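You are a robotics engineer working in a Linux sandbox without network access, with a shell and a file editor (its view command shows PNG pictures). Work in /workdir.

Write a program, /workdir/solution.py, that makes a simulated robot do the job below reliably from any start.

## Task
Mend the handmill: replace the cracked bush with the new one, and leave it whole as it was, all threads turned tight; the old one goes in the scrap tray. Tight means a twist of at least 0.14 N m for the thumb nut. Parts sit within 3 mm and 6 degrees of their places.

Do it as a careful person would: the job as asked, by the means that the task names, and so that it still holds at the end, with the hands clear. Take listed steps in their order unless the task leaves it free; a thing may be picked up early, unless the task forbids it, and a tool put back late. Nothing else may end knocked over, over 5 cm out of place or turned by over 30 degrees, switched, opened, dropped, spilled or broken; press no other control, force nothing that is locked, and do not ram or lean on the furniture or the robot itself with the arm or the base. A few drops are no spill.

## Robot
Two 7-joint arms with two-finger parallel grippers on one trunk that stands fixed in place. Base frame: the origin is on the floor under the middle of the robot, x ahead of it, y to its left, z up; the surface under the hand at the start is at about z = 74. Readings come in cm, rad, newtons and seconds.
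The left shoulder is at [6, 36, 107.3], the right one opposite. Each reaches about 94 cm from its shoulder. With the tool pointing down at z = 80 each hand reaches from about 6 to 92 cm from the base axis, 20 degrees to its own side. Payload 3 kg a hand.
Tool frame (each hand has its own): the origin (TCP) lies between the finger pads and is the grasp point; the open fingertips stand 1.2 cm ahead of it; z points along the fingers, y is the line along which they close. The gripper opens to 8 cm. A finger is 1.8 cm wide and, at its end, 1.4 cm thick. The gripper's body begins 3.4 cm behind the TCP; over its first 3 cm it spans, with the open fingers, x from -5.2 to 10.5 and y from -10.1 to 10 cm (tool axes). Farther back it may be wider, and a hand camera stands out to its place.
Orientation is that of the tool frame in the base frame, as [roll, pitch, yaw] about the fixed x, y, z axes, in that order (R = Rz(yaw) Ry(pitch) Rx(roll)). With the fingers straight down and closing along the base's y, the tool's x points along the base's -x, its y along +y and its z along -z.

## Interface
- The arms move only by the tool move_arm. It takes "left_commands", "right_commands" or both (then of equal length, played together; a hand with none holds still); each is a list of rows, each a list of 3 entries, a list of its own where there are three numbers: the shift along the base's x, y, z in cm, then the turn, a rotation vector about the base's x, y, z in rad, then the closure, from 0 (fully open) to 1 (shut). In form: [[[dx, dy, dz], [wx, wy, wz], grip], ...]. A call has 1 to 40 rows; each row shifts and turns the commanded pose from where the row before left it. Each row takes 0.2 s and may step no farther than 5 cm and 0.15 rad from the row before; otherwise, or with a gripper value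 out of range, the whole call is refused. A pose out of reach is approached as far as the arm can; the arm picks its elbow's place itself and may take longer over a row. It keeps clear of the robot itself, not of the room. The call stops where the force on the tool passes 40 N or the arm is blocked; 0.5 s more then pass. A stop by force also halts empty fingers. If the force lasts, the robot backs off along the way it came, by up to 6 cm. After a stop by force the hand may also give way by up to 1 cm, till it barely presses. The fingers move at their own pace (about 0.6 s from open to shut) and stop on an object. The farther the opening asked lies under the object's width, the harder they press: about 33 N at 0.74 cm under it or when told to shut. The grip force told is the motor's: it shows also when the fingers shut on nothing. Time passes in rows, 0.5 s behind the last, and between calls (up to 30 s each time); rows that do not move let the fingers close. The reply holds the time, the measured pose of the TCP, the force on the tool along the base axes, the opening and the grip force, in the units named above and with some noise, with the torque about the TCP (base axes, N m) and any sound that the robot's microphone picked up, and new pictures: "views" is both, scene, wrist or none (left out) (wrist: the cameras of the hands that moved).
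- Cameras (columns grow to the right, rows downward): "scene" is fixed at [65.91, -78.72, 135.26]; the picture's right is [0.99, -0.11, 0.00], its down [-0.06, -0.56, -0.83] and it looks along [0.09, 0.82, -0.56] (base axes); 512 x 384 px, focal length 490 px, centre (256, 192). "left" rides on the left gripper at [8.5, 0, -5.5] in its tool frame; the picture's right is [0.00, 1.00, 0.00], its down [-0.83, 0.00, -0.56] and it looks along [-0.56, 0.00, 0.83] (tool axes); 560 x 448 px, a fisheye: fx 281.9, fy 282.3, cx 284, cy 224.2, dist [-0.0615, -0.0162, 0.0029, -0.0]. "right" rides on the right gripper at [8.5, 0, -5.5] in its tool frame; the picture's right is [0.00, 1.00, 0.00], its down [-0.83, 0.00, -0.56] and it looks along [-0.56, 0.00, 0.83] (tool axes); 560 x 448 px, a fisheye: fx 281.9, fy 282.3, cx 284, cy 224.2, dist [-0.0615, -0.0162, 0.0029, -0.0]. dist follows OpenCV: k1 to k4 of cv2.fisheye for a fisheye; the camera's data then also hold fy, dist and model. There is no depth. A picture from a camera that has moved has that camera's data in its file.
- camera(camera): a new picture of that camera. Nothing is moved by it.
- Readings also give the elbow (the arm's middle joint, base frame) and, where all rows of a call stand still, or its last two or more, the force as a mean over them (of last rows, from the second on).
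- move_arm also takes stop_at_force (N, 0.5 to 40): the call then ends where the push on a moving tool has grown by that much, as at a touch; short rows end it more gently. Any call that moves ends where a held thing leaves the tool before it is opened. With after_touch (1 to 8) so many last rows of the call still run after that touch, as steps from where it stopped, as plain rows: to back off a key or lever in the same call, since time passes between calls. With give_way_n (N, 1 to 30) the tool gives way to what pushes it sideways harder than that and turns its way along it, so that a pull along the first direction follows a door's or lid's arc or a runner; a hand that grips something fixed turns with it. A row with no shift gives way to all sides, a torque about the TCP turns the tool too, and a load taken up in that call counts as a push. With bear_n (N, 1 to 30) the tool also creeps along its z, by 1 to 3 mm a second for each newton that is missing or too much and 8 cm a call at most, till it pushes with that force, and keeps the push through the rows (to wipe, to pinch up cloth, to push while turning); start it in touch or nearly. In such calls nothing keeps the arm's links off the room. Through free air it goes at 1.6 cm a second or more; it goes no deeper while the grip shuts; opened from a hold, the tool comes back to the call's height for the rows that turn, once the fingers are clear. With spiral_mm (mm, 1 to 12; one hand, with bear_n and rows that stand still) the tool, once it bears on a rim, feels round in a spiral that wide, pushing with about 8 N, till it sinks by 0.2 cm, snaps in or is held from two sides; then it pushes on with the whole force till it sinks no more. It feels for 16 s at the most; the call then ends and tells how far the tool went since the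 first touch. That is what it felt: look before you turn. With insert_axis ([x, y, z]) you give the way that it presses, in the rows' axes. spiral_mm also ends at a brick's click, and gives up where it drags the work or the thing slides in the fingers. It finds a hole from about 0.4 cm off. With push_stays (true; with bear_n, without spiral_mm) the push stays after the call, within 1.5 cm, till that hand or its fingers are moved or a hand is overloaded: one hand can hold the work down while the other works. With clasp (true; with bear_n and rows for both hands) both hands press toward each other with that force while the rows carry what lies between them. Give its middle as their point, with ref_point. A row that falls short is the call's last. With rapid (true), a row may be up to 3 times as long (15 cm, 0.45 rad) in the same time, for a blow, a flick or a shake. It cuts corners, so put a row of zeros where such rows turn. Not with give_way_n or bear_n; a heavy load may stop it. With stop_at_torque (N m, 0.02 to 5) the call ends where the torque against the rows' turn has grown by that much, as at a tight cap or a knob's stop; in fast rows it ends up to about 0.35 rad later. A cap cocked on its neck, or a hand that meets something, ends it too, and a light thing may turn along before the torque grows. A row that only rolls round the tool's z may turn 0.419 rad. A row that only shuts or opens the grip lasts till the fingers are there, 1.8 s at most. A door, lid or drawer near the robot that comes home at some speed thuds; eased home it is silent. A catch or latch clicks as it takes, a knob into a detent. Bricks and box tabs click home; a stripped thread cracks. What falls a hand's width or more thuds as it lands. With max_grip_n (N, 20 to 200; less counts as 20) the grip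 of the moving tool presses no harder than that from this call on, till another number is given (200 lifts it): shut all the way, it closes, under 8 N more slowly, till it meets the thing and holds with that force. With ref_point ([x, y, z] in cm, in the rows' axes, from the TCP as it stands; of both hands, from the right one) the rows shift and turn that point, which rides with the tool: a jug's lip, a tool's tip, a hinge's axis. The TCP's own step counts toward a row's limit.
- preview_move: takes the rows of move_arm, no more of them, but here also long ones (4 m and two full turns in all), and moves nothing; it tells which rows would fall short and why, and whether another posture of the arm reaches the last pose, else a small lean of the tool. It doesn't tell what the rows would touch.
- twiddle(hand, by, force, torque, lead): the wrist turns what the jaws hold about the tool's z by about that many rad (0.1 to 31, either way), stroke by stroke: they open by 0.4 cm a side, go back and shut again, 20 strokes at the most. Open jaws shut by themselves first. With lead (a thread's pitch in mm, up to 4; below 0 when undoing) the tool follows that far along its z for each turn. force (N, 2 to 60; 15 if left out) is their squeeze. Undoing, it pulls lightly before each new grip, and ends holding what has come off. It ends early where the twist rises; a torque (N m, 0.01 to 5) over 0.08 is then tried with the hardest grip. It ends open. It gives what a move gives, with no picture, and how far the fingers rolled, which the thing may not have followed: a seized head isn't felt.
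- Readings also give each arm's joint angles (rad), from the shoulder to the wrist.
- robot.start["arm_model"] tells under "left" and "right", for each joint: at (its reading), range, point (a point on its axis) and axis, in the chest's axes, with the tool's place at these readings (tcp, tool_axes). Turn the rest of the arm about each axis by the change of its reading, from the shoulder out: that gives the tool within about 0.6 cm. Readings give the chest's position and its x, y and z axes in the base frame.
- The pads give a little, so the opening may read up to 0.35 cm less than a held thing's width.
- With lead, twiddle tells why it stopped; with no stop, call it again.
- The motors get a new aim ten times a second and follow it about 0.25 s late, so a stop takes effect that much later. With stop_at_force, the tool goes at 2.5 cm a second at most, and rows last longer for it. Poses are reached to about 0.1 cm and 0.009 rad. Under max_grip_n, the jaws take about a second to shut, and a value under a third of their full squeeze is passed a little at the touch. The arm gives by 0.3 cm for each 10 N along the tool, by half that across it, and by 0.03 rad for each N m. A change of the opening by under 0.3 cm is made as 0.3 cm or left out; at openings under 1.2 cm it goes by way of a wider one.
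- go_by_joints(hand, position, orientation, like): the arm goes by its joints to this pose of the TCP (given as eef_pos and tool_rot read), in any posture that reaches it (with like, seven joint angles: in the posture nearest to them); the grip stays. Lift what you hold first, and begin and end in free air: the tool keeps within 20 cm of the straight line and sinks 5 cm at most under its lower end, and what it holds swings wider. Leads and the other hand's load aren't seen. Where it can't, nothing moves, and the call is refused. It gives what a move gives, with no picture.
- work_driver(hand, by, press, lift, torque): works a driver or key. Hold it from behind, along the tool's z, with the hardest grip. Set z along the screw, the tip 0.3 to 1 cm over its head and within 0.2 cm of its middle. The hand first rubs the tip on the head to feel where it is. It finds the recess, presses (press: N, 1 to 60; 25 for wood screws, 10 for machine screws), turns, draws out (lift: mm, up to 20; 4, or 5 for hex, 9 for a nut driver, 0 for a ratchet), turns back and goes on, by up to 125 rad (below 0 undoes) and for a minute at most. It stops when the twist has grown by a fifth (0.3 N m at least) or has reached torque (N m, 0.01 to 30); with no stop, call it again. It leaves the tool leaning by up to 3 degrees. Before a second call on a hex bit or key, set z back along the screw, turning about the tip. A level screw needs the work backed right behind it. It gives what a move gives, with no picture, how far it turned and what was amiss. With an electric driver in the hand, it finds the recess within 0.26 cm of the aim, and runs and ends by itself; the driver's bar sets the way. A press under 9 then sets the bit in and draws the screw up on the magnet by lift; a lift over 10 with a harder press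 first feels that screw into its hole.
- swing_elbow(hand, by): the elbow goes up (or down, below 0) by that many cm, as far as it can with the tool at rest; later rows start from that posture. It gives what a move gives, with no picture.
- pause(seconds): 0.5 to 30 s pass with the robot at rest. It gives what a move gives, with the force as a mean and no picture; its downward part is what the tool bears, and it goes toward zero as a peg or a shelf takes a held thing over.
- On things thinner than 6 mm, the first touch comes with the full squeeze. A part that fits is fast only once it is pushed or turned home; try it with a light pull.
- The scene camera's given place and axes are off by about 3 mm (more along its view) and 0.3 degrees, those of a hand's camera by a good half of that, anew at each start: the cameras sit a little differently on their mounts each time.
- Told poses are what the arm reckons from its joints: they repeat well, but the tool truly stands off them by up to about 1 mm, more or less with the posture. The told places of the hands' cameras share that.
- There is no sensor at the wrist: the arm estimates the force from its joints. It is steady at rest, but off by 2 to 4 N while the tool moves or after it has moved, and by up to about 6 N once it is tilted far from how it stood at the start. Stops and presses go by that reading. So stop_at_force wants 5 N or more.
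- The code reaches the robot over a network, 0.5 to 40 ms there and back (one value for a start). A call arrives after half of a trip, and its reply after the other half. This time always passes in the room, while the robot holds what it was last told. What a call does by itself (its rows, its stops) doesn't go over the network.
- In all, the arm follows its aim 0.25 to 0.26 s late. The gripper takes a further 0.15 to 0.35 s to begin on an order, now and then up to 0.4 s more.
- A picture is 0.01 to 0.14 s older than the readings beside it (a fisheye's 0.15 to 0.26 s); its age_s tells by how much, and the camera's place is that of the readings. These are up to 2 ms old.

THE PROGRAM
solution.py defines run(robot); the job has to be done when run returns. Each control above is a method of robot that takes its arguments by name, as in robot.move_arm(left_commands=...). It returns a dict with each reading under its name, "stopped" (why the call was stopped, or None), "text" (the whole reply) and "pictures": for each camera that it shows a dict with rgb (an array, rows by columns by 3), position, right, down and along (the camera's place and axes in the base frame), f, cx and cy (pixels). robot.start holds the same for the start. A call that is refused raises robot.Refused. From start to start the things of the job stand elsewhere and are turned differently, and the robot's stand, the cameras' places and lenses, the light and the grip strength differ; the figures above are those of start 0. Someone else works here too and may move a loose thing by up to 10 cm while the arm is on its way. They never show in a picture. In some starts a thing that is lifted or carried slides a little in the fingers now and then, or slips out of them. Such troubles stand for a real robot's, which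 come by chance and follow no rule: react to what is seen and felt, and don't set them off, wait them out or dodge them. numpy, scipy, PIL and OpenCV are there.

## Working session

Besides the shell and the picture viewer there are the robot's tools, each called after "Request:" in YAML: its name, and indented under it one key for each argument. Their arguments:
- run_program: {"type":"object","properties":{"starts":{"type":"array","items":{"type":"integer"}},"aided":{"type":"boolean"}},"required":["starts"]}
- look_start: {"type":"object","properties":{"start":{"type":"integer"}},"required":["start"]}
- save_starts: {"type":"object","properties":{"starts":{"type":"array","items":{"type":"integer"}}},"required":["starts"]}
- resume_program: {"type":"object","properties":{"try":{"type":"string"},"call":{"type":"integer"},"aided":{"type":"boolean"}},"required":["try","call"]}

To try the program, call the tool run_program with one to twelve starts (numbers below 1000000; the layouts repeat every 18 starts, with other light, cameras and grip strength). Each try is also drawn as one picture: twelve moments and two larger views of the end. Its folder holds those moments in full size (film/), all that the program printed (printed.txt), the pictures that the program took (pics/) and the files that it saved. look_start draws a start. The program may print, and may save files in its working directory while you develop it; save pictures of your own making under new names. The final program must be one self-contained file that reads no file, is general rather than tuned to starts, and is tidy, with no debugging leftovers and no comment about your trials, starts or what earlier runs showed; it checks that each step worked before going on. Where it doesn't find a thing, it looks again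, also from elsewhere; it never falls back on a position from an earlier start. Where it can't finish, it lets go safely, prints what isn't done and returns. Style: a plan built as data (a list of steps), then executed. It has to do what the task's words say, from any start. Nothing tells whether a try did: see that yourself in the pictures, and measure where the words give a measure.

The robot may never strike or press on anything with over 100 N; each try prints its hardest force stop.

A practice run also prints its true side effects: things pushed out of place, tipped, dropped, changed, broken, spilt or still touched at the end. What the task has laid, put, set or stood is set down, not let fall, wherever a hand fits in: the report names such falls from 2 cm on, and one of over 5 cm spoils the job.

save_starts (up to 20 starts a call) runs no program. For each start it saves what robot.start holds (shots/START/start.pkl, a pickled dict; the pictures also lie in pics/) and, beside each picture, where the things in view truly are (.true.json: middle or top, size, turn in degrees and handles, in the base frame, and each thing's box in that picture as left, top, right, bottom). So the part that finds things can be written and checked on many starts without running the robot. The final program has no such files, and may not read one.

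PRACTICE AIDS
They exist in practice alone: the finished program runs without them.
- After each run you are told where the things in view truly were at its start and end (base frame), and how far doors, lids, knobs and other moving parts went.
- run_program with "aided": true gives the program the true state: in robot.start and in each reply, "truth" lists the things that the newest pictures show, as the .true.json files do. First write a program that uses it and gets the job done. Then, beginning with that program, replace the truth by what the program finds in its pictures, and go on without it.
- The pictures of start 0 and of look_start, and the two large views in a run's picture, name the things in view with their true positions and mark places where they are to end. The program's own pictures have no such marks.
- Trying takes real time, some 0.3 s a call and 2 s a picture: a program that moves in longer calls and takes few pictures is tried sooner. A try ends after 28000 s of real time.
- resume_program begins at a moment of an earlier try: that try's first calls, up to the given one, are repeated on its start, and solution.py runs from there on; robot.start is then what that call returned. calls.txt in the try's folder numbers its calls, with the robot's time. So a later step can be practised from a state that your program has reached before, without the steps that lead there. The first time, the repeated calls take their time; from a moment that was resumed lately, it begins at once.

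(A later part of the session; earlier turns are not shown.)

```bash
cd /workdir && cat src/d_arm.py
```

```text
# ---------------------------------------------------------------- the arms

SHOULDERS = {'left': np.array([6.0, 36.0, 107.3]), 'right': np.array([6.0, -36.0, 107.3])}
EASY_SLACK, TIGHT_SLACK, LEAST_SLACK = 0.8, 0.3, 0.2


class Trouble(Exception):
    """A step didn't go as planned; it may work when it is begun again."""


@functools.lru_cache(maxsize=20000)
def down(yaw, tilt=0.0, roll=0.0):
    """Tool axes with the fingers down and the camera behind them as seen along yaw; tilt lowers the camera."""
    return yawed(yaw) @ turn([0, -tilt, 0]) @ np.diag([-1.0, 1.0, -1.0]) @ turn([roll, 0, 0])


def raised(pose, height):
    return frame(height * UP) @ pose


def backed(tool, height):
    """The tool raised within the plane of its pads, so that what lies between them stays between them."""
    way = UP - tool[2, 1] * tool[:3, 1]
    return frame(height * way / way[2]) @ tool


def spun(pose, angle):
    return frame(pose[:3, 3], yawed(angle) @ pose[:3, :3])


class Arm:
    """One arm: its readings, the pose it is told to hold, and what it can reach."""

    WRIST_BEHIND, WRIST_ASIDE, WRIST_RADIUS, LENGTH = 20.7, 8.8, 6.2, 71.9
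    LOAD_SLIDE = 0.5

    def __init__(self, robot, side):
        self.robot, self.side = robot, side
        self.sign = 1 if side == 'left' else -1
        self.shoulder = SHOULDERS[side]
        self.home = frame([40, 44 * self.sign, 108], down(0))
        self.reply = robot.start
        self.aim, self.opening = self.pose, 8.0
        self.easy_posture = self.reading('joint angles')
        self.mount = np.zeros(6)
        self.distrust = 8.0  # the cost of fine work with this hand until its camera's mount is measured

    def reading(self, name):
        return np.array(self.reply[f'{self.side}_{name}'], float)

    @property
    def pose(self):
        return frame(self.reading('eef_pos'), Rotation.from_euler('xyz', self.reading('tool_rot')).as_matrix())

    @property
    def gap(self):
        return float(self.reading('finger_gap'))

    @property
    def calibrated(self):
        return not self.distrust

    @property
    def is_home(self):
        return np.allclose(self.aim, self.home, atol=0.1)

    @property
    def winding(self):
        """How far the shoulder's joints have turned against each other, towards their ends (rad)."""
        return abs(self.reading('joint angles')[2])

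    def outward(self, tool):
        return heading(tool[:3, 3] - self.shoulder)

    def twist(self, tool):
        """The tool's yaw as an angle from the middle of the last joint's range."""
        return wrap(heading(tool[:3, 1]) - 90 - self.outward(tool) + 45 * self.sign)

    def wrist(self, tool):
        along = tool[:3, 2]
        behind = tool[:3, 3] - self.WRIST_BEHIND * along
        back = self.shoulder - behind
        return behind + self.WRIST_ASIDE * unit(back - (back @ along) * along)

    def slack(self, tool):
        """How much farther the arm could stretch from this pose."""
        return self.LENGTH - np.linalg.norm(self.wrist(tool) - self.shoulder)

    def reaches(self, tool, spare=EASY_SLACK):
        return spare < self.slack(tool) < 44 and abs(self.twist(tool)) < 152

    def drawn_in(self, tool):
        """The pose drawn towards the shoulder if need be, as an elbow that goes through straight is stuck."""
        return frame(max(LEAST_SLACK - self.slack(tool), 0.0) * unit(self.shoulder - self.wrist(tool))) @ tool

    def clearance(self, tool, gap, cloud, load=None, floor=TABLE):
        """The least distance of hand, wrist and forearm from the floor and the cloud's points, or of the load."""
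        hand, wrist = hand_shape(round(gap, 1)), self.wrist(tool)
        least = min(hand.lowest(tool), wrist[2] - self.WRIST_RADIUS) - floor
        forearm = unit(self.shoulder - wrist)
        beside = cloud - wrist
        beside -= np.clip(beside @ forearm, 0, 35)[:, None] * forearm
        least = min(least, np.linalg.norm(beside, axis=1).min(initial=99) - self.WRIST_RADIUS)
        near = apply(inverse(tool), cloud)
        near = near[np.abs(near[:, :2]).max(axis=1) < 16]
        if len(near):
            least = min(least, hand.distance(near).min())
        if load:
            least = min(least, load.shape.lowest(tool @ load.pose) - floor - self.LOAD_SLIDE,
                        load.shape.distance(apply(inverse(load.pose), near)).min(initial=99) - self.LOAD_SLIDE)
        return least

    def between(self, start, end, share):
        """A pose on the way from start to end; the hand turns the way its last joint allows."""
        yaws = [self.twist(tool) + self.outward(tool) - 45 * self.sign for tool in (start, end)]
        first, last = (yawed(-yaw) @ tool[:3, :3] for yaw, tool in zip(yaws, (start, end)))
        slant = turn(share * Rotation.from_matrix(last @ first.T).as_rotvec(degrees=True)) @ first
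        place = start[:3, 3] + share * (end[:3, 3] - start[:3, 3])
        return self.drawn_in(frame(place, yawed(yaws[0] + share * (yaws[1] - yaws[0])) @ slant))

    def way(self, start, end, step=4.0, swing=7.5):
        """Poses from start to end, at most a step and a swing apart."""
        turned = sum(np.degrees(Rotation.from_matrix(a[:3, :3] @ b[:3, :3].T).magnitude()) for a, b in
                     itertools.pairwise(self.between(start, end, share) for share in np.linspace(0, 1, 5)))
        count = max(1, math.ceil(max(np.linalg.norm(end[:3, 3] - start[:3, 3]) / step, turned / swing)))
        return [self.between(start, end, (i + 1) / count) for i in range(count)]

    def rows(self, poses, openings):
        """The rows that lead through the poses, and the pose that the arm is told after them."""
        rows, aim = [], self.aim
        for pose, opening in zip(poses, openings):
            shift = np.round(pose[:3, 3] - aim[:3, 3], 2)
            swing = np.round(Rotation.from_matrix(pose[:3, :3] @ aim[:3, :3].T).as_rotvec(), 3)
            rows.append([shift.tolist(), swing.tolist(), round(1 - opening / 8, 3)])
            aim = frame(aim[:3, 3] + shift, turn(np.degrees(swing)) @ aim[:3, :3])
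        return rows, aim

    def follow(self, poses, openings=None, **options):
        """Moves through the poses; returns why the move was stopped, or None."""
        openings = openings or [self.opening] * len(poses)
        for first in range(0, len(poses), 40):
            rows, aim = self.rows(poses[first:first + 40], openings[first:first + 40])
            try:
                self.reply = self.robot.move_arm(**{f'{self.side}_commands': rows}, **options)
            except self.robot.Refused as refusal:
                raise Trouble('a move was refused: %s' % refusal) from refusal
            self.opening = openings[first + len(rows) - 1]
            short = 'out of reach' in self.reply['text'] or np.linalg.norm((self.pose - aim)[:3, 3]) > 1.5
            stopped = self.reply['stopped'] or ('the arm fell short' if short else None)
            self.aim = self.pose if stopped else aim
            if stopped:
                return stopped
        return None

    def go(self, pose, step=4.0, swing=7.5, **options):
        return self.follow(self.way(self.aim, pose, step, swing), **options)

    def feel(self, height, force=7.0, step=0.25):
        """Moves straight up or down by this much; returns whether something was touched."""
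        return bool(self.go(raised(self.aim, height), step, stop_at_force=force))

    def settle(self, pose, point=(0, 0, 0)):
        """Corrects the aim until the readings show a point of the tool's frame where the pose has it."""
        for gain in (0.8, 0.55, 0.4):
            error = apply(pose, point) - apply(self.pose, point)
            if np.linalg.norm(error[:2]) < 0.06 and abs(error[2]) < 0.12:
                return
            self.go(frame(gain * error) @ self.aim, step=1.0)

    def set_fingers(self, opening):
        self.follow([self.aim], [opening])

    def unwind(self):
        """Goes home by the joints, into an easy posture, if it can. It needs much free air."""
        try:
            self.reply = self.robot.go_by_joints(
                hand=self.side, position=self.home[:3, 3].tolist(), like=self.easy_posture.tolist(),
                orientation=Rotation.from_matrix(self.home[:3, :3]).as_euler('xyz').tolist())
        except self.robot.Refused:
            return
        self.aim = self.pose if self.reply['stopped'] else self.home

    def previews_well(self, poses):
        """Whether the arm could go through all these poses from where it stands."""
        stops = [pose for start, end in itertools.pairwise([self.aim, *poses]) for pose in self.way(start, end, 15, 20)]
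        rows, _ = self.rows(stops, [self.opening] * len(stops))
        try:
            return 'every row is in reach' in self.robot.preview_move(**{f'{self.side}_commands': rows[:40]})['text']
        except self.robot.Refused:
            return False

    def look(self):
        """Lets the hand come to rest and takes a picture with its camera."""
        self.follow([self.aim] * 2, views='wrist')
        picture = self.reply['pictures'].get(self.side) or self.robot.camera(camera=self.side)['pictures'][self.side]
        return View(picture, self.mount, Thing(hand_shape(round(self.gap, 1), False), self.pose))
```

```bash
cd /workdir && cat dev/undo.py; echo ------; cat dev/harness.py | head -90
```

```text
def run(robot):
    side = min(('left', 'right'), key=lambda s: robot.start[s + '_eef_pos'][2])
    arm = Arm(robot, side); arm.opening = NUT_OPENING
    start = arm.aim
    angles = [2, 4, 6, 8, 10, 13, 16, 19, 22, 26, 30, 35, 40]
    idle = []
    for a in angles:
        arm.go(spun(start, a)); idle.append(arm.reading('ft_torque')[2])
    arm.go(start); arm.set_fingers(0.0); arm.follow([arm.aim] * 3)
    out = []
    for a, i in zip(angles, idle):
        arm.go(spun(start, a), views='wrist')
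        nut = [t for t in arm.reply.get('truth', []) if t['name'] == 'thumb nut' and 'yaw' in t]
        out.append((a, round(float(arm.reading('ft_torque')[2] - i), 2), nut[0]['yaw'] if nut else None, arm.gap))
    print(side, out)
------


# ======================= dev harness =======================
import time, pickle, traceback
np.set_printoptions(precision=2, suppress=True, linewidth=220)
_LOG = open('log.txt', 'w'); _S = dict(clock=0.0, truth={}, n=0); _REC = []
_NAMES = {'bed': 'bed stone', 'runner': 'runner stone', 'tray': 'scrap tray'}
_print = print
def log(*a): _print('%6.1f' % _S['clock'], '#%d' % _S['n'], *a, file=_LOG, flush=True)
def print(*a):
    log('>>>', *a)
    if a[0] == '   ' or a[0].startswith(('Not', 'Done')): _print('%.0f' % _S['clock'], *[str(x)[:45].strip() for x in a])
def _note(r):
    t = r.get('truth')
    if r.get('pictures'):
        _S['fresh'] = set()
        for x in t or []:
            if 'centre' in x: _S['truth'][x['name']] = x; _S['fresh'].add(x['name'])
    if 'clock' in r: _S['clock'] = r['clock']
class _Robot:
    def __init__(s, r): s._r = r; s.start = r.start; s.Refused = r.Refused; _note(r.start)
    def __getattr__(s, k):
        def call(**kw):
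            r = getattr(s._r, k)(**kw); _S['n'] += 1; _note(r)
            if k == 'move_arm':
                h = 'left' if 'left_commands' in kw else 'right'
                extra = [x for x in r['text'].split('\n') if not x.startswith(('left_', 'right_', 'clock', 'chest', 'pictures')) and 'joints allow' not in x and x != r['stopped']]
                log('     mv', h[0], len(kw[h + '_commands']), {a: b for a, b in kw.items() if 'comm' not in a} or '', r[h + '_eef_pos'], 'F', r[h + '_wrist_force'], 'Tz', r[h + '_ft_torque'][2], 'gap', r[h + '_finger_gap'], (r['stopped'] or '')[:100], extra or '')
            if k == 'go_by_joints': log('UNWIND', kw['hand'], r[kw['hand'] + '_joint angles'], r[kw['hand'] + '_eef_pos'], r['stopped'])
            if k == 'preview_move' and 'every' not in r['text']: log('     preview', r['text'][:160])
            return r
        return call
def _vs(name, pose):
    t = _S['truth'].get(_NAMES.get(name, name))
    if t is None or pose is None: return ''
    c = apply(pose, [0, 0, {'bed': 5.6, 'tray': 1.1, 'runner': 5.45}.get(name, SHAPES[name].height / 2)])
    return 'est %s lean %.1f yaw %.0f | err %s tilt %s yaw %s%s' % (c, lean(pose), heading(pose[:3, 0]), c - t['centre'], t['tilt'], t['yaw'], '' if t['name'] in _S['fresh'] else ' (stale)')
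def _tool(t): return '%s yaw %.0f slant %.0f%s' % (t[:3, 3], wrap(heading(t[:3, 1]) - 90), angle_between(t[:3, 2], -UP), ' camdown' if t[2, 0] < -0.02 else '')
def _hook(cls, name, tell):
    f = getattr(cls, name); static = isinstance(cls.__dict__[name], staticmethod)
    def g(*a, **k):
        t0 = time.process_time(); r = f(*a, **k); dt = time.process_time() - t0
        m = tell(r, *a, **k)
        if m is not None: log(name, m, '(%.1fs)' % dt if dt > 1 else '')
        return r
    setattr(cls, name, staticmethod(g) if static else g)
_bf = best_fit
def best_fit(*a, **k):
    r = _bf(*a, **k); _S['share'] = r[1]; return r
_look = Arm.look
def _look2(s):
    v = _look(s); v.n = _S['n']
    _REC.append(dict(n=_S['n'], side=s.side, mount=s.mount.copy(), tool=s.pose, gap=s.gap, poses=dict(_J[0].scene.poses), missing=set(_J[0].scene.missing), load=_J[0].load and (_J[0].load.name, _J[0].load.pose), truth={k: _S['truth'][k] for k in _S['fresh']}))
    return v
Arm.look = _look2
_J = []; _init = Job.__init__
def _init2(s, r): _init(s, r); _J.append(s)
Job.__init__ = _init2
_hook(Scene, 'measure', lambda r, s, n, *a: '%s q%.2f %s' % (n, r[1], _vs(n, r[0])))
_hook(Scene, 'identify', lambda r, s, n, p, v: '%s at %s q%.2f %s' % (n, p, r[1], _vs(n, r[0])))
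_hook(Scene, 'spots', lambda r, s, v, n, near: '%s %s' % (n, [p.round(0).tolist() for p in r]))
_hook(Scene, 'find_bed', lambda r, *a: _vs('bed', r)); _hook(Scene, 'find_tray', lambda r, *a: _vs('tray', r))
_hook(Scene, 'turn_runner', lambda r, *a: 'q%.2f %s' % (r[1], _vs('runner', r[0])))
_hook(Job, 'measure_bed', lambda r, s, a: '%s %s %d views %s' % (a.side, a.mount, len(r or []), _vs('bed', s.scene.poses['bed'])))
_hook(Job, 'measure_load', lambda r, s: '%s q%.2f inhand %s %s' % (s.load.name, _S['share'], s.load.pose[:3, 3], _vs(s.load.name, s.load.arm.pose @ s.load.pose)))
_hook(Job, 'slow_stroke', lambda r, a, m, o: '%s %s mean %.2f force %s' % (r[0], r[1], r[1].mean(), a.reading('finger_force')))
_hook(Scene, 'is_credible', lambda r, *a: None if r else 'NO'); _hook(Job, 'nut_height', lambda r, s, a: '%.2f q%.2f %s' % (r, _S['share'], _vs('thumb nut', s.scene.poses['thumb nut'])))
_hook(Job, 'choose', lambda r, s, o: str(r and (r.arm.side, _tool(r.poses[1]) + ' cost %.0f' % r.cost)))
_pd = Job.put_down
def _pd2(s, g, t):
    log('put_down', s.load.name, g, t[:3, 3], 'lean %.0f' % lean(t)); return _pd(s, g, t)
Job.put_down = _pd2
_hook(Planner, 'route', lambda r, s, a, g, l=None: '%s to %s top %.1f q %s' % (a.side, _tool(g), max(p[2, 3] for p in r), a.reading('joint angles')[:3]))
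_run = run
def run(robot):
    try: (globals().get('scenario') or _run)(_Robot(robot))
    except Exception: log(traceback.format_exc()); _print(traceback.format_exc()[-600:])
    finally:
        sc = _J[0].scene
        pickle.dump(dict(rec=_REC, room=sc.room.astype(np.float16), fence=sc.fence.astype(np.float16)), open('rec.pkl', 'wb')); _LOG.close()
```

```bash
cd /workdir && cat src/*.py dev/undo.py > solution.py && for s in 627 631 635; do echo $s; tail -8 runs/042_start$s/calls.txt | tr '\n' '|'; echo; ls runs/042_start$s/pics | tail -2; done
```

```text
627
244 727.8 s move_arm|245 728.7 s move_arm|246 729.6 s move_arm|247 730.5 s move_arm|248 732.1 s move_arm|249 733.0 s move_arm|250 734.7 s move_arm|251 739.0 s move_arm|
292_right.json
292_right.png
631
286 698.5 s move_arm|287 699.4 s move_arm|288 700.4 s move_arm|289 701.3 s move_arm|290 702.8 s move_arm|291 703.7 s move_arm|292 705.4 s move_arm|293 709.6 s move_arm|
333_right.json
333_right.png
635
206 543.2 s move_arm|207 544.1 s move_arm|208 545.0 s move_arm|209 546.1 s move_arm|210 547.6 s move_arm|211 548.5 s move_arm|212 552.7 s move_arm|213 554.2 s move_arm|
248_left.json
248_left.png
```

Request:
resume_program:
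  try: "042_start630"
  call: 245
  aided: true

```text
start 630: the program ran to its end; ended at 699 s after 29 calls; force stops 0; side effects: quern nut is still touched; picture: runs/043_start630/film.png
truly, at the start (base frame, cm): bed stone middle [78.9, -14.6, 79.6], turned -36.0 degrees; new bush middle [72.4, -31.6, 75.8], turned 96.0 degrees; runner stone middle [78.9, -14.6, 84.5], turned 114.0 degrees; thumb nut middle [78.9, -14.6, 84.9], turned -36.0 degrees; cracked bush middle [78.9, -14.6, 80.8], turned -36.0 degrees; scrap tray top [89.0, 16.6, 74.4], turned -59.0 degrees
truly, at the end (base frame, cm): bed stone middle [78.8, -14.7, 79.6], turned -36.0 degrees; new bush middle [78.8, -14.7, 80.8], turned 112.0 degrees; runner stone middle [78.7, -14.7, 84.5], turned 113.0 degrees; thumb nut middle [78.8, -14.7, 85.0], turned 139.0 degrees; cracked bush middle [89.0, 16.6, 76.2], turned 25.0 degrees; scrap tray top [89.0, 16.6, 74.4], turned -59.0 degrees; leaflet middle [109.6, -8.6, 87.3], turned -84.0 degrees; scrap tray middle [89.0, 16.6, 75.1], turned -59.0 degrees
right [(2, -0.14, 106.0, 2.79), (4, -0.06, 106.0, 2.77), (6, -0.1, 106.0, 2.75), (8, -0.19, 107.0, 2.75), (10, -0.23, 109.0, 2.75), (13, -0.16, 112.0, 2.75), (16, -0.11, 115.0, 2.75), (19, -0.06, 118.0, 2.75), (22, -0.16, 121.0, 2.75), (26, 0.01, 125.0, 2.75), (30, 0.05, 129.0, 2.75), (35, -0.01, 134.0, 2.75), (40, -0.01, 139.0, 2.75)]
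```

Request:
resume_program:
  try: "042_start635"
  call: 208
  aided: true

```text
start 635: the program ran to its end; ended at 568 s after 29 calls; force stops 0; side effects: quern nut is still touched; picture: runs/044_start635/film.png
truly, at the start (base frame, cm): bed stone middle [64.3, 5.2, 79.6], turned -96.0 degrees; new bush middle [80.7, 4.9, 75.8], turned 137.0 degrees; runner stone middle [64.3, 5.2, 84.5], turned 54.0 degrees; thumb nut middle [64.3, 5.2, 84.9], turned -96.0 degrees; cracked bush middle [64.3, 5.2, 80.8], turned -96.0 degrees; scrap tray top [78.0, 24.3, 74.4], turned -78.0 degrees; scrap tray middle [78.0, 24.3, 75.1], turned -78.0 degrees
truly, at the end (base frame, cm): bed stone middle [64.3, 5.1, 79.6], turned -97.0 degrees; new bush middle [64.3, 5.1, 80.8], turned 136.0 degrees; runner stone middle [64.4, 5.1, 84.5], turned 52.0 degrees; thumb nut middle [64.3, 5.1, 85.0], turned 160.0 degrees; cracked bush middle [77.9, 24.4, 76.2], turned -77.0 degrees; scrap tray top [78.0, 24.3, 74.4], turned -78.0 degrees; scrap tray middle [78.0, 24.3, 75.1], turned -78.0 degrees
left [(2, -0.54, 122.0, 2.79), (4, -0.53, 124.0, 2.79), (6, -0.41, 125.0, 2.79), (8, -0.27, 128.0, 2.79), (10, -0.15, 130.0, 2.79), (13, -0.04, 133.0, 2.79), (16, -0.07, 135.0, 2.79), (19, 0.04, 139.0, 2.79), (22, 0.06, 142.0, 2.79), (26, 0.02, 146.0, 2.79), (30, 0.0, 150.0, 2.79), (35, 0.01, 155.0, 2.79), (40, 0.13, 160.0, 2.79)]
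```

Request:
resume_program:
  try: "042_start627"
  call: 246
  aided: true

```text
start 627: the program ran to its end; ended at 753 s after 29 calls; force stops 0; side effects: quern nut is still touched; picture: runs/045_start627/film.png
truly, at the start (base frame, cm): bed stone middle [82.9, -12.2, 79.6], turned -123.0 degrees; new bush middle [60.0, -13.4, 75.8], turned 45.0 degrees; runner stone middle [82.9, -12.2, 84.5], turned 27.0 degrees; thumb nut middle [82.9, -12.2, 84.9], turned -123.0 degrees; cracked bush middle [82.9, -12.2, 80.8], turned -123.0 degrees; scrap tray top [71.8, 14.1, 74.4], turned -85.0 degrees; scrap tray middle [71.8, 14.1, 75.1], turned -85.0 degrees
truly, at the end (base frame, cm): bed stone middle [83.0, -12.2, 79.6], turned -123.0 degrees; new bush middle [82.9, -12.2, 80.8], turned 41.0 degrees; runner stone middle [83.1, -12.2, 84.5], turned 27.0 degrees; thumb nut middle [83.0, -12.2, 85.0], turned -38.0 degrees; cracked bush middle [72.2, 12.3, 76.2], turned -102.0 degrees; scrap tray top [71.8, 14.1, 74.4], turned -85.0 degrees; leaflet middle [111.0, -8.6, 87.3], turned -89.0 degrees; scrap tray middle [71.8, 14.1, 75.1], turned -85.0 degrees
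right [(2, 0.09, -66.0, 2.81), (4, -0.08, -66.0, 2.81), (6, -0.21, -66.0, 2.81), (8, -0.14, -66.0, 2.77), (10, 0.26, -66.0, 2.77), (13, -0.25, -65.0, 2.77), (16, -0.12, -63.0, 2.77), (19, -0.32, -60.0, 2.77), (22, -0.13, -57.0, 2.77), (26, -0.12, -52.0, 2.77), (30, 0.14, -48.0, 2.77), (35, -0.24, -44.0, 2.77), (40, -0.3, -38.0, 2.77)]
```

```bash
cd /workdir && ./build.sh && md5sum solution.py runs/042_start635/solution.py && sed -n 40,240p src/a_shapes.py && cat src/b_view.py
```

```text
1889 solution.py
9358afc5393f86e914e2add1c7047688  solution.py
9358afc5393f86e914e2add1c7047688  runs/042_start635/solution.py


def turn(vector):
    return Rotation.from_rotvec(vector, degrees=True).as_matrix()


def yawed(angle):
    c, s = math.cos(math.radians(angle)), math.sin(math.radians(angle))
    return np.array([[c, -s, 0.0], [s, c, 0.0], [0.0, 0.0, 1.0]])


def turn_onto(a, b):
    """The shortest turn that takes direction a to direction b."""
    axis = np.cross(a, b)
    return turn(angle_between(a, b) * (unit(axis) if np.linalg.norm(axis) > 1e-6 else np.eye(3)[0]))


def frame(origin=(0, 0, 0), axes=np.eye(3)):
    pose = np.eye(4)
    pose[:3, :3], pose[:3, 3] = axes, origin
    return pose


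def inverse(pose):
    return frame(-pose[:3, :3].T @ pose[:3, 3], pose[:3, :3].T)


def apply(pose, points):
    return np.asarray(points, float) @ pose[:3, :3].T + pose[:3, 3]


def lean(pose):
    """How far a pose's z axis stands off the vertical."""
    return angle_between(pose[:3, 2], UP)


def level_distance(a, b):
    return np.linalg.norm((np.asarray(a) - b)[..., :2], axis=-1)


def grid(reach, step):
    """Level offsets that fill a disc."""
    ticks = np.arange(-round(reach / step), round(reach / step) + 1) * step
    return np.array([(x, y, 0.0) for x in ticks for y in ticks if math.hypot(x, y) <= reach + 1e-6])


# ---------------------------------------------------------------- shapes

class Solid:
    """An upright drum (one half width) or block (two) in the frame of a part."""

    def __init__(self, half, low, high, x=0.0, y=0.0):
        self.round = np.isscalar(half)
        self.half = np.append(np.broadcast_to(half, 2), (high - low) / 2)
        self.middle = np.array([x, y, (low + high) / 2])

    def distance(self, points):
        q = np.abs(points - self.middle)
        if self.round:
            q = np.stack([np.hypot(q[:, 0], q[:, 1]), q[:, 2]], 1) - self.half[1:]
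        else:
            q = q - self.half
        return np.linalg.norm(np.maximum(q, 0), axis=1) + np.minimum(q.max(axis=1), 0)

    def hides(self, eye, points, shrink):
        """Which of the points lie behind this solid as seen from the eye."""
        half, start = self.half - shrink, eye - self.middle
        ray = points - eye + 1e-9
        ends = np.sort([(-half - start) / ray, (half - start) / ray], axis=0)
        enter, leave = ends[0].max(axis=1), ends[1].min(axis=1)
        if self.round:
            a, b = (ray[:, :2] ** 2).sum(axis=1), ray[:, :2] @ start[:2]
            root = np.sqrt(np.maximum(b * b - a * (start[:2] @ start[:2] - half[0] ** 2), 0))
            enter, leave = np.maximum(enter, (-b - root) / a), np.minimum(leave, (-b + root) / a)
        return np.maximum(enter, 0) < np.minimum(leave, 1)

    def lowest(self, pose):
        slope = np.abs(pose[2, :3])
        if self.round:
            slope = np.array([math.hypot(*slope[:2]), 0.0, slope[2]])
        return apply(pose, self.middle)[2] - slope @ self.half

    def skin(self, step=0.6):
        ticks = [np.linspace(-h, h, int(2 * h / step) + 2) for h in self.half]
        q = np.array(list(itertools.product(*ticks)))
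        q = q[np.isclose(np.abs(q), self.half).any(axis=1)]
        if self.round:
            radius = np.abs(q[:, :2]).max(axis=1, keepdims=True)
            q[:, :2] = unit(q[:, :2]) * radius
        return q + self.middle


def ring(radius, z, shade=0, x=0.0):
    """Edge points of a circle: rows of place, direction and shade (1: darker inside from above)."""
    a = np.linspace(0, 2 * math.pi, int(14 + 9 * radius), endpoint=False)
    c, s, zero = np.cos(a), np.sin(a), np.zeros_like(a)
    return np.stack([x + radius * c, radius * s, z + zero, -s, c, zero, shade + zero], 1)


def line(start, end, shade=0):
    start, end = np.array(start, float), np.array(end, float)
    count = int(3 + 2 * np.linalg.norm(end - start))
    return np.array([[*(start + (end - start) * (i + 0.5) / count), *unit(end - start), shade]
                     for i in range(count)])


def rectangle(half_x, half_y, z, shade=0, corner=0.0):
    sides = [((half_x, corner - half_y), (half_x, half_y - corner)),
             ((half_x - corner, half_y), (corner - half_x, half_y))]
    return np.vstack([line((s * a[0], s * a[1], z), (s * b[0], s * b[1], z), shade)
                      for a, b in sides for s in (1, -1)])


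class Shape:
    """A part with its origin under its middle: the solids it fills and the edges it shows."""

    def __init__(self, solids, edges=(), flanks=(), underside=()):
        self.solids, self.flanks, self.underside = solids, flanks, underside
        self.fixed_edges = np.vstack(edges) if edges else np.zeros((0, 7))
        self.height = max(s.middle[2] + s.half[2] for s in solids)
        self.middle = solids[0].middle

    def skin(self):
        return np.vstack([s.skin() for s in self.solids] + [self.fixed_edges[:, :3]])

    def lowest(self, pose):
        return min(s.lowest(pose) for s in self.solids)

    def distance(self, points):
        return np.min([s.distance(points) for s in self.solids], axis=0)

    def hides(self, eye, points, shrink=0.0):
        return np.any([s.hides(eye, points, shrink) for s in self.solids], axis=0)

    def edges(self, eye):
        """The edges that face the eye, with the outlines of the round flanks."""
        found = [self.fixed_edges, *(self.underside if eye[2] < 0 else ())]
        for radius, low, high, x in self.flanks:
            away = eye[:2] - (x, 0)
            spread = math.degrees(math.acos(min(1.0, radius / max(np.linalg.norm(away), 1e-6))))
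            for side in (-spread, spread):
                foot = towards(heading(away) + side) * radius + (x, 0, 0)
                found.append(line(foot + low * UP, foot + high * UP))
        found = np.vstack(found)
        return found[~self.hides(eye, found[:, :3], shrink=0.04)]


PLATEAU = 5.0
NUT_SEAT = 9.9
THREAD_START = 10.7
SPINDLE_TIP = 11.2
PITCH = 0.125
PEG_OFFSET = 4.2
FALLEN_LEAN = 142.0
TRAY_FLOOR = 0.4

BED = Shape([Solid(9.0, 0, 3.6), Solid(5.9, 3.6, PLATEAU), Solid(0.4, PLATEAU, SPINDLE_TIP)],
            [ring(8.98, 4.37, 1), ring(8.05, 4.73, 1)])
RUNNER = Shape([Solid(5.45, 0, 4.2), Solid((1.12, 4.17), 4.2, 4.8), Solid(1.05, 4.2, 10.9, x=PEG_OFFSET)],
               [ring(5.57, 3.78), ring(3.06, 4.21, 1), ring(0.435, 4.8), rectangle(1.12, 4.17, 4.8)],
               [(1.05, 4.6, 10.2, PEG_OFFSET)], [ring(5.43, 0), ring(2.67, 0, -1)])
RUNNER_STONE = Shape(RUNNER.solids[:1], [ring(5.57, 3.78), ring(3.06, 4.21, 1)])
RUNNER_WOOD = Shape(RUNNER.solids[1:])
NUT = Shape([Solid(1.43, 0.74, 2.1), Solid(0.95, 0, 0.74)],
            [ring(1.43, 2.1), ring(1.43, 0.74), ring(0.95, 0), ring(0.395, 2.1), ring(0.395, 0)],
            [(1.43, 0.74, 2.1, 0), (0.95, 0, 0.74, 0)])
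BUSH = Shape([Solid(1.243, 0, 3.6)],
             [ring(1.243, 3.6), ring(1.243, 0), ring(0.42, 3.6), ring(0.42, 0)],
             [(1.243, 0, 3.6, 0)])
TRAY = Shape([Solid((5.7, 4.2), 0, TRAY_FLOOR)],
             [rectangle(5.95, 4.46, 2.15, corner=0.8), rectangle(5.7, 4.2, 0, corner=0.8)])
TRAY_BULK = Shape([Solid((6.0, 4.5), 0, 2.2)])
TRAY_OPENING = np.array([(x, y, 2.0) for x in np.linspace(-5.2, 5.2, 14) for y in np.linspace(-3.7, 3.7, 10)])


@functools.lru_cache(maxsize=None)
def hand_shape(gap, whole=True):
    """The gripper in its tool frame; if not whole, only what its own camera can see of it."""
    solids = [Solid((2.0, 10.4), -10.0, -3.35)]
    for side in (1, -1):
        solids += [Solid((0.9, 0.7), -0.8, 1.2, y=side * (gap / 2 + 0.7)),
                   Solid((1.1, 1.2), -3.4, -0.6, y=side * (gap / 2 + 1.4))]
    if whole:
        solids += [Solid((1.8, 1.8), -10.0, -4.5, x=-3.6), Solid((4.7, 2.8), -11.0, -4.7, x=6.5),
                   Solid(6.5, -28.0, -10.0)]
    return Shape(solids)


# grip: where the fingers take the standing part; seat: its height above the table on the spindle;
# mouth: how far above its foot its bore begins; rests: the leans that it can come to rest in on the
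# table; leans: further ones on or against the mill.
Part = namedtuple('Part', 'shape grip width seat mouth rests leans')
PARTS = {
    'thumb nut': Part(NUT, (0, 0, 1.55), 2.8, THREAD_START, 0.0, (0, 56, 90, 180), (30, 135)),
    'runner': Part(RUNNER, (PEG_OFFSET, 0, 8.2), 2.1, PLATEAU, 3.6, (0,), (12, 25, 38)),
    'cracked bush': Part(BUSH, (0, 0, 3.2), 2.4, PLATEAU, 0.0, (0, 90), (25, 50, 70)),
    'new bush': Part(BUSH, (0, 0, 3.2), 2.4, PLATEAU, 0.0, (0, 90), (25, 50, 70)),
}
SHAPES = {'bed': BED, 'tray': TRAY, **{name: part.shape for name, part in PARTS.items()}}


# ---------------------------------------------------------------- pictures

Thing = namedtuple('Thing', 'shape pose')


class View:
    """A picture and its camera. The mount (a shift and a turn) corrects the camera's told place."""

    def __init__(self, picture, mount=None, hand=None):
        u, _, vt = np.linalg.svd(np.array([picture['right'], picture['down'], picture['along']], float))
        self.told = frame(picture['position'], (u @ vt).T)
        self.mount = np.zeros(6) if mount is None else mount
        self.hand = hand
        self.focal = np.array([picture['f'], picture.get('fy', picture['f'])])
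        self.centre = np.array([picture['cx'], picture['cy']])
        self.fisheye = picture['dist'] if picture.get('model') == 'fisheye' else None
        self.rgb = cv2.GaussianBlur(np.asarray(picture['rgb'], np.float32), (0, 0), 0.7)

    @property
    def pose(self):
        return self.told @ frame(self.mount[:3], turn(self.mount[3:]))

    def project(self, points):
        q = apply(inverse(self.pose), points)
        if self.fisheye is None:
            return q[..., :2] / np.maximum(q[..., 2:], 1e-3) * self.focal + self.centre
        angle = np.minimum(np.arctan2(np.linalg.norm(q[..., :2], axis=-1, keepdims=True), q[..., 2:]), 1.5)
        bent = angle * np.polyval([*self.fisheye[::-1], 1.0], angle ** 2)
        return unit(q[..., :2]) * bent * self.focal + self.centre

    def on_level(self, pixels, height):
        """Where the rays through these pixels meet a level plane."""
        flat = (np.asarray(pixels, float) - self.centre) / self.focal
        if self.fisheye is not None:
            angle = bent = np.linalg.norm(flat, axis=-1, keepdims=True)
            for _ in range(12):
                angle = np.minimum(bent / np.polyval([*self.fisheye[::-1], 1.0], angle ** 2), 1.5)
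            flat = unit(flat) * np.tan(angle)
        rays = np.concatenate([flat, np.ones_like(flat[..., :1])], -1) @ self.pose[:3, :3].T
        return self.pose[:3, 3] + rays * (height - self.pose[2, 3]) / np.minimum(rays[..., 2:], -0.05)

    def shows(self, points, things=()):
        """Which points lie in the picture and behind neither the hand nor one of the things."""
        pixels = self.project(points)
        seen = ((pixels > 3) & (pixels < np.array(self.rgb.shape[1::-1]) - 4)).all(axis=1)
        if self.fisheye is not None:
            seen &= np.linalg.norm((pixels - self.centre) / self.focal, axis=1) < 0.96
        for thing in [*things, *([self.hand] if self.hand else [])]:
            local = inverse(thing.pose)
            seen &= ~thing.shape.hides(apply(local, self.pose[:3, 3]), apply(local, points))
        return seen

    def colours(self, pixels):
        flat = pixels.reshape(-1, 2)
        found = [ndimage.map_coordinates(self.rgb[..., c], flat.T[::-1], order=1, mode='nearest') for c in range(3)]
        return np.stack(found, 1).reshape(*pixels.shape[:-1], 3)


# ---------------------------------------------------------------- fitting shapes to edges

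OPPONENT = np.array([[0.45, 0.4, 0.15], [1.3, -1.3, 0.0], [0.0, 0.7, -0.7]]).T


def contrast(inner, outer, shade):
    """How much of an edge there is between two colours; 1 is a plain one."""
    change = (outer - inner) @ OPPONENT / (0.5 * (outer + inner) @ OPPONENT[:, :1] + 25.0) / 0.12
    return np.where(change[..., 0] * shade >= 0, np.linalg.norm(change, axis=-1), 0.0)


def outline(shape, pose, view, others):
    """The shape's edges that a view shows: places in the shape's frame, normals in the picture, shades."""
    edges = shape.edges(apply(inverse(pose), view.pose[:3, 3]))
    edges = edges[view.shows(apply(pose, edges[:, :3]), others)]
    points = apply(pose, edges[:, :3])
    along = unit(view.project(points + 0.05 * edges[:, 3:6] @ pose[:3, :3].T) - view.project(points))
    return edges[:, :3], np.stack([-along[:, 1], along[:, 0]], 1), edges[:, 6]


def nearest_edges(view, pixels, normals, shades, reach):
    """For each point, how far along its normal the picture's edge lies, and how plain it is."""
    steps = np.arange(-reach - 1.5, reach + 1.6, 0.5)
    aside = np.array([-1.5, 0.0, 1.5])[:, None, None, None] * (normals @ [[0, 1], [-1, 0]])[:, None]
    colours = view.colours(pixels[:, None] + steps[:, None] * normals[:, None] + aside).mean(axis=0)
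    level = np.broadcast_to(colours.mean(axis=1, keepdims=True), colours[:, 4:].shape)
    half = (colours[:, 4:] - colours[:, :-4]) / 2
    strength = contrast(level - half, level + half, shades[:, None])
    before, peak, after, steps = strength[:, :-2], strength[:, 1:-1], strength[:, 2:], steps[3:-3]
    merit = ((peak >= before) & (peak > after)) * np.minimum(peak, 1.5) * np.exp(-(steps / reach) ** 2)
    best = np.arange(len(pixels)), merit.argmax(axis=1)
    bend = np.maximum(2 * peak[best] - before[best] - after[best], 1e-6)
    offsets = steps[best[1]] + 0.25 * np.clip((after[best] - before[best]) / bend, -1, 1)
    return offsets, np.minimum(peak[best], 1.0) * (merit[best] > 0)


def nudged(shape, pose, step):
    """The pose shifted along, and turned about, its own axes through the shape's middle."""
    return pose @ frame(shape.middle + step[:3], turn(step[3:6])) @ frame(-shape.middle)


def fit(shape, pose, views, doubt, others=(), mount_doubt=None, reaches=(6, 4, 3, 2, 2)):
    """Draws a pose onto the edges in the views; returns it with the share of its edges that were met.

    doubt tells how far the three shifts and three turns may be off. With mount_doubt, the mount
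    that the views share is fitted too.
    """
    mount = views[0].mount
    doubt = np.concatenate([doubt, np.zeros(6) if mount_doubt is None else mount_doubt])
    free = np.flatnonzero(doubt)
    state = np.concatenate([np.zeros(6), mount])

    def pixels(trial, seen):
        mount[:] = trial[6:]
        moved = nudged(shape, pose, trial)
        return [view.project(apply(moved, points)) for view, (points, _, _) in zip(views, seen)]

    for reach in reaches:
        seen = [outline(shape, nudged(shape, pose, state), view, others) for view in views]
        normals = np.vstack([s[1] for s in seen])
        if len(normals) < 15:
            return pose, 0.0
        now = pixels(state, seen)
        offsets, plain = np.hstack([nearest_edges(view, at, *s[1:], reach) for view, at, s in zip(views, now, seen)])
        slopes = np.stack([((np.vstack(pixels(state + 0.01 * np.eye(12)[i], seen)) - np.vstack(now)) * normals)
                           .sum(axis=1) / 0.01 for i in free], 1)
        step = np.zeros(len(free))
        for _ in range(6):
            weights = 0.5 * plain ** 2 / (1 + ((offsets - slopes @ step) / (0.25 * reach)) ** 2) ** 2
            step = np.linalg.solve(slopes.T @ (weights[:, None] * slopes) + np.diag(doubt[free] ** -2.0),
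                                   slopes.T @ (weights * offsets) - state[free] / doubt[free] ** 2)
        state[free] += step
        mount[:] = state[6:]
    met = plain * np.exp(-(offsets - slopes @ step) ** 2 / 2)
    return nudged(shape, pose, state), float(met.mean())


def scan(shape, pose, views, shifts, others=(), width=1.5):
    """For each shift of the pose, how plain the edges are that the shape's outline would lie on."""
    total, count = np.zeros(len(shifts)), 0
    for view in views:
        points, normals, shades = outline(shape, pose, view, others)
        pixels = view.project(apply(pose, points) + shifts[:, None])
        strength = contrast(view.colours(pixels - width * normals), view.colours(pixels + width * normals), shades)
        total, count = total + np.minimum(strength / 1.5, 1.0).sum(axis=1), count + len(points)
    return total / max(count, 15)
```

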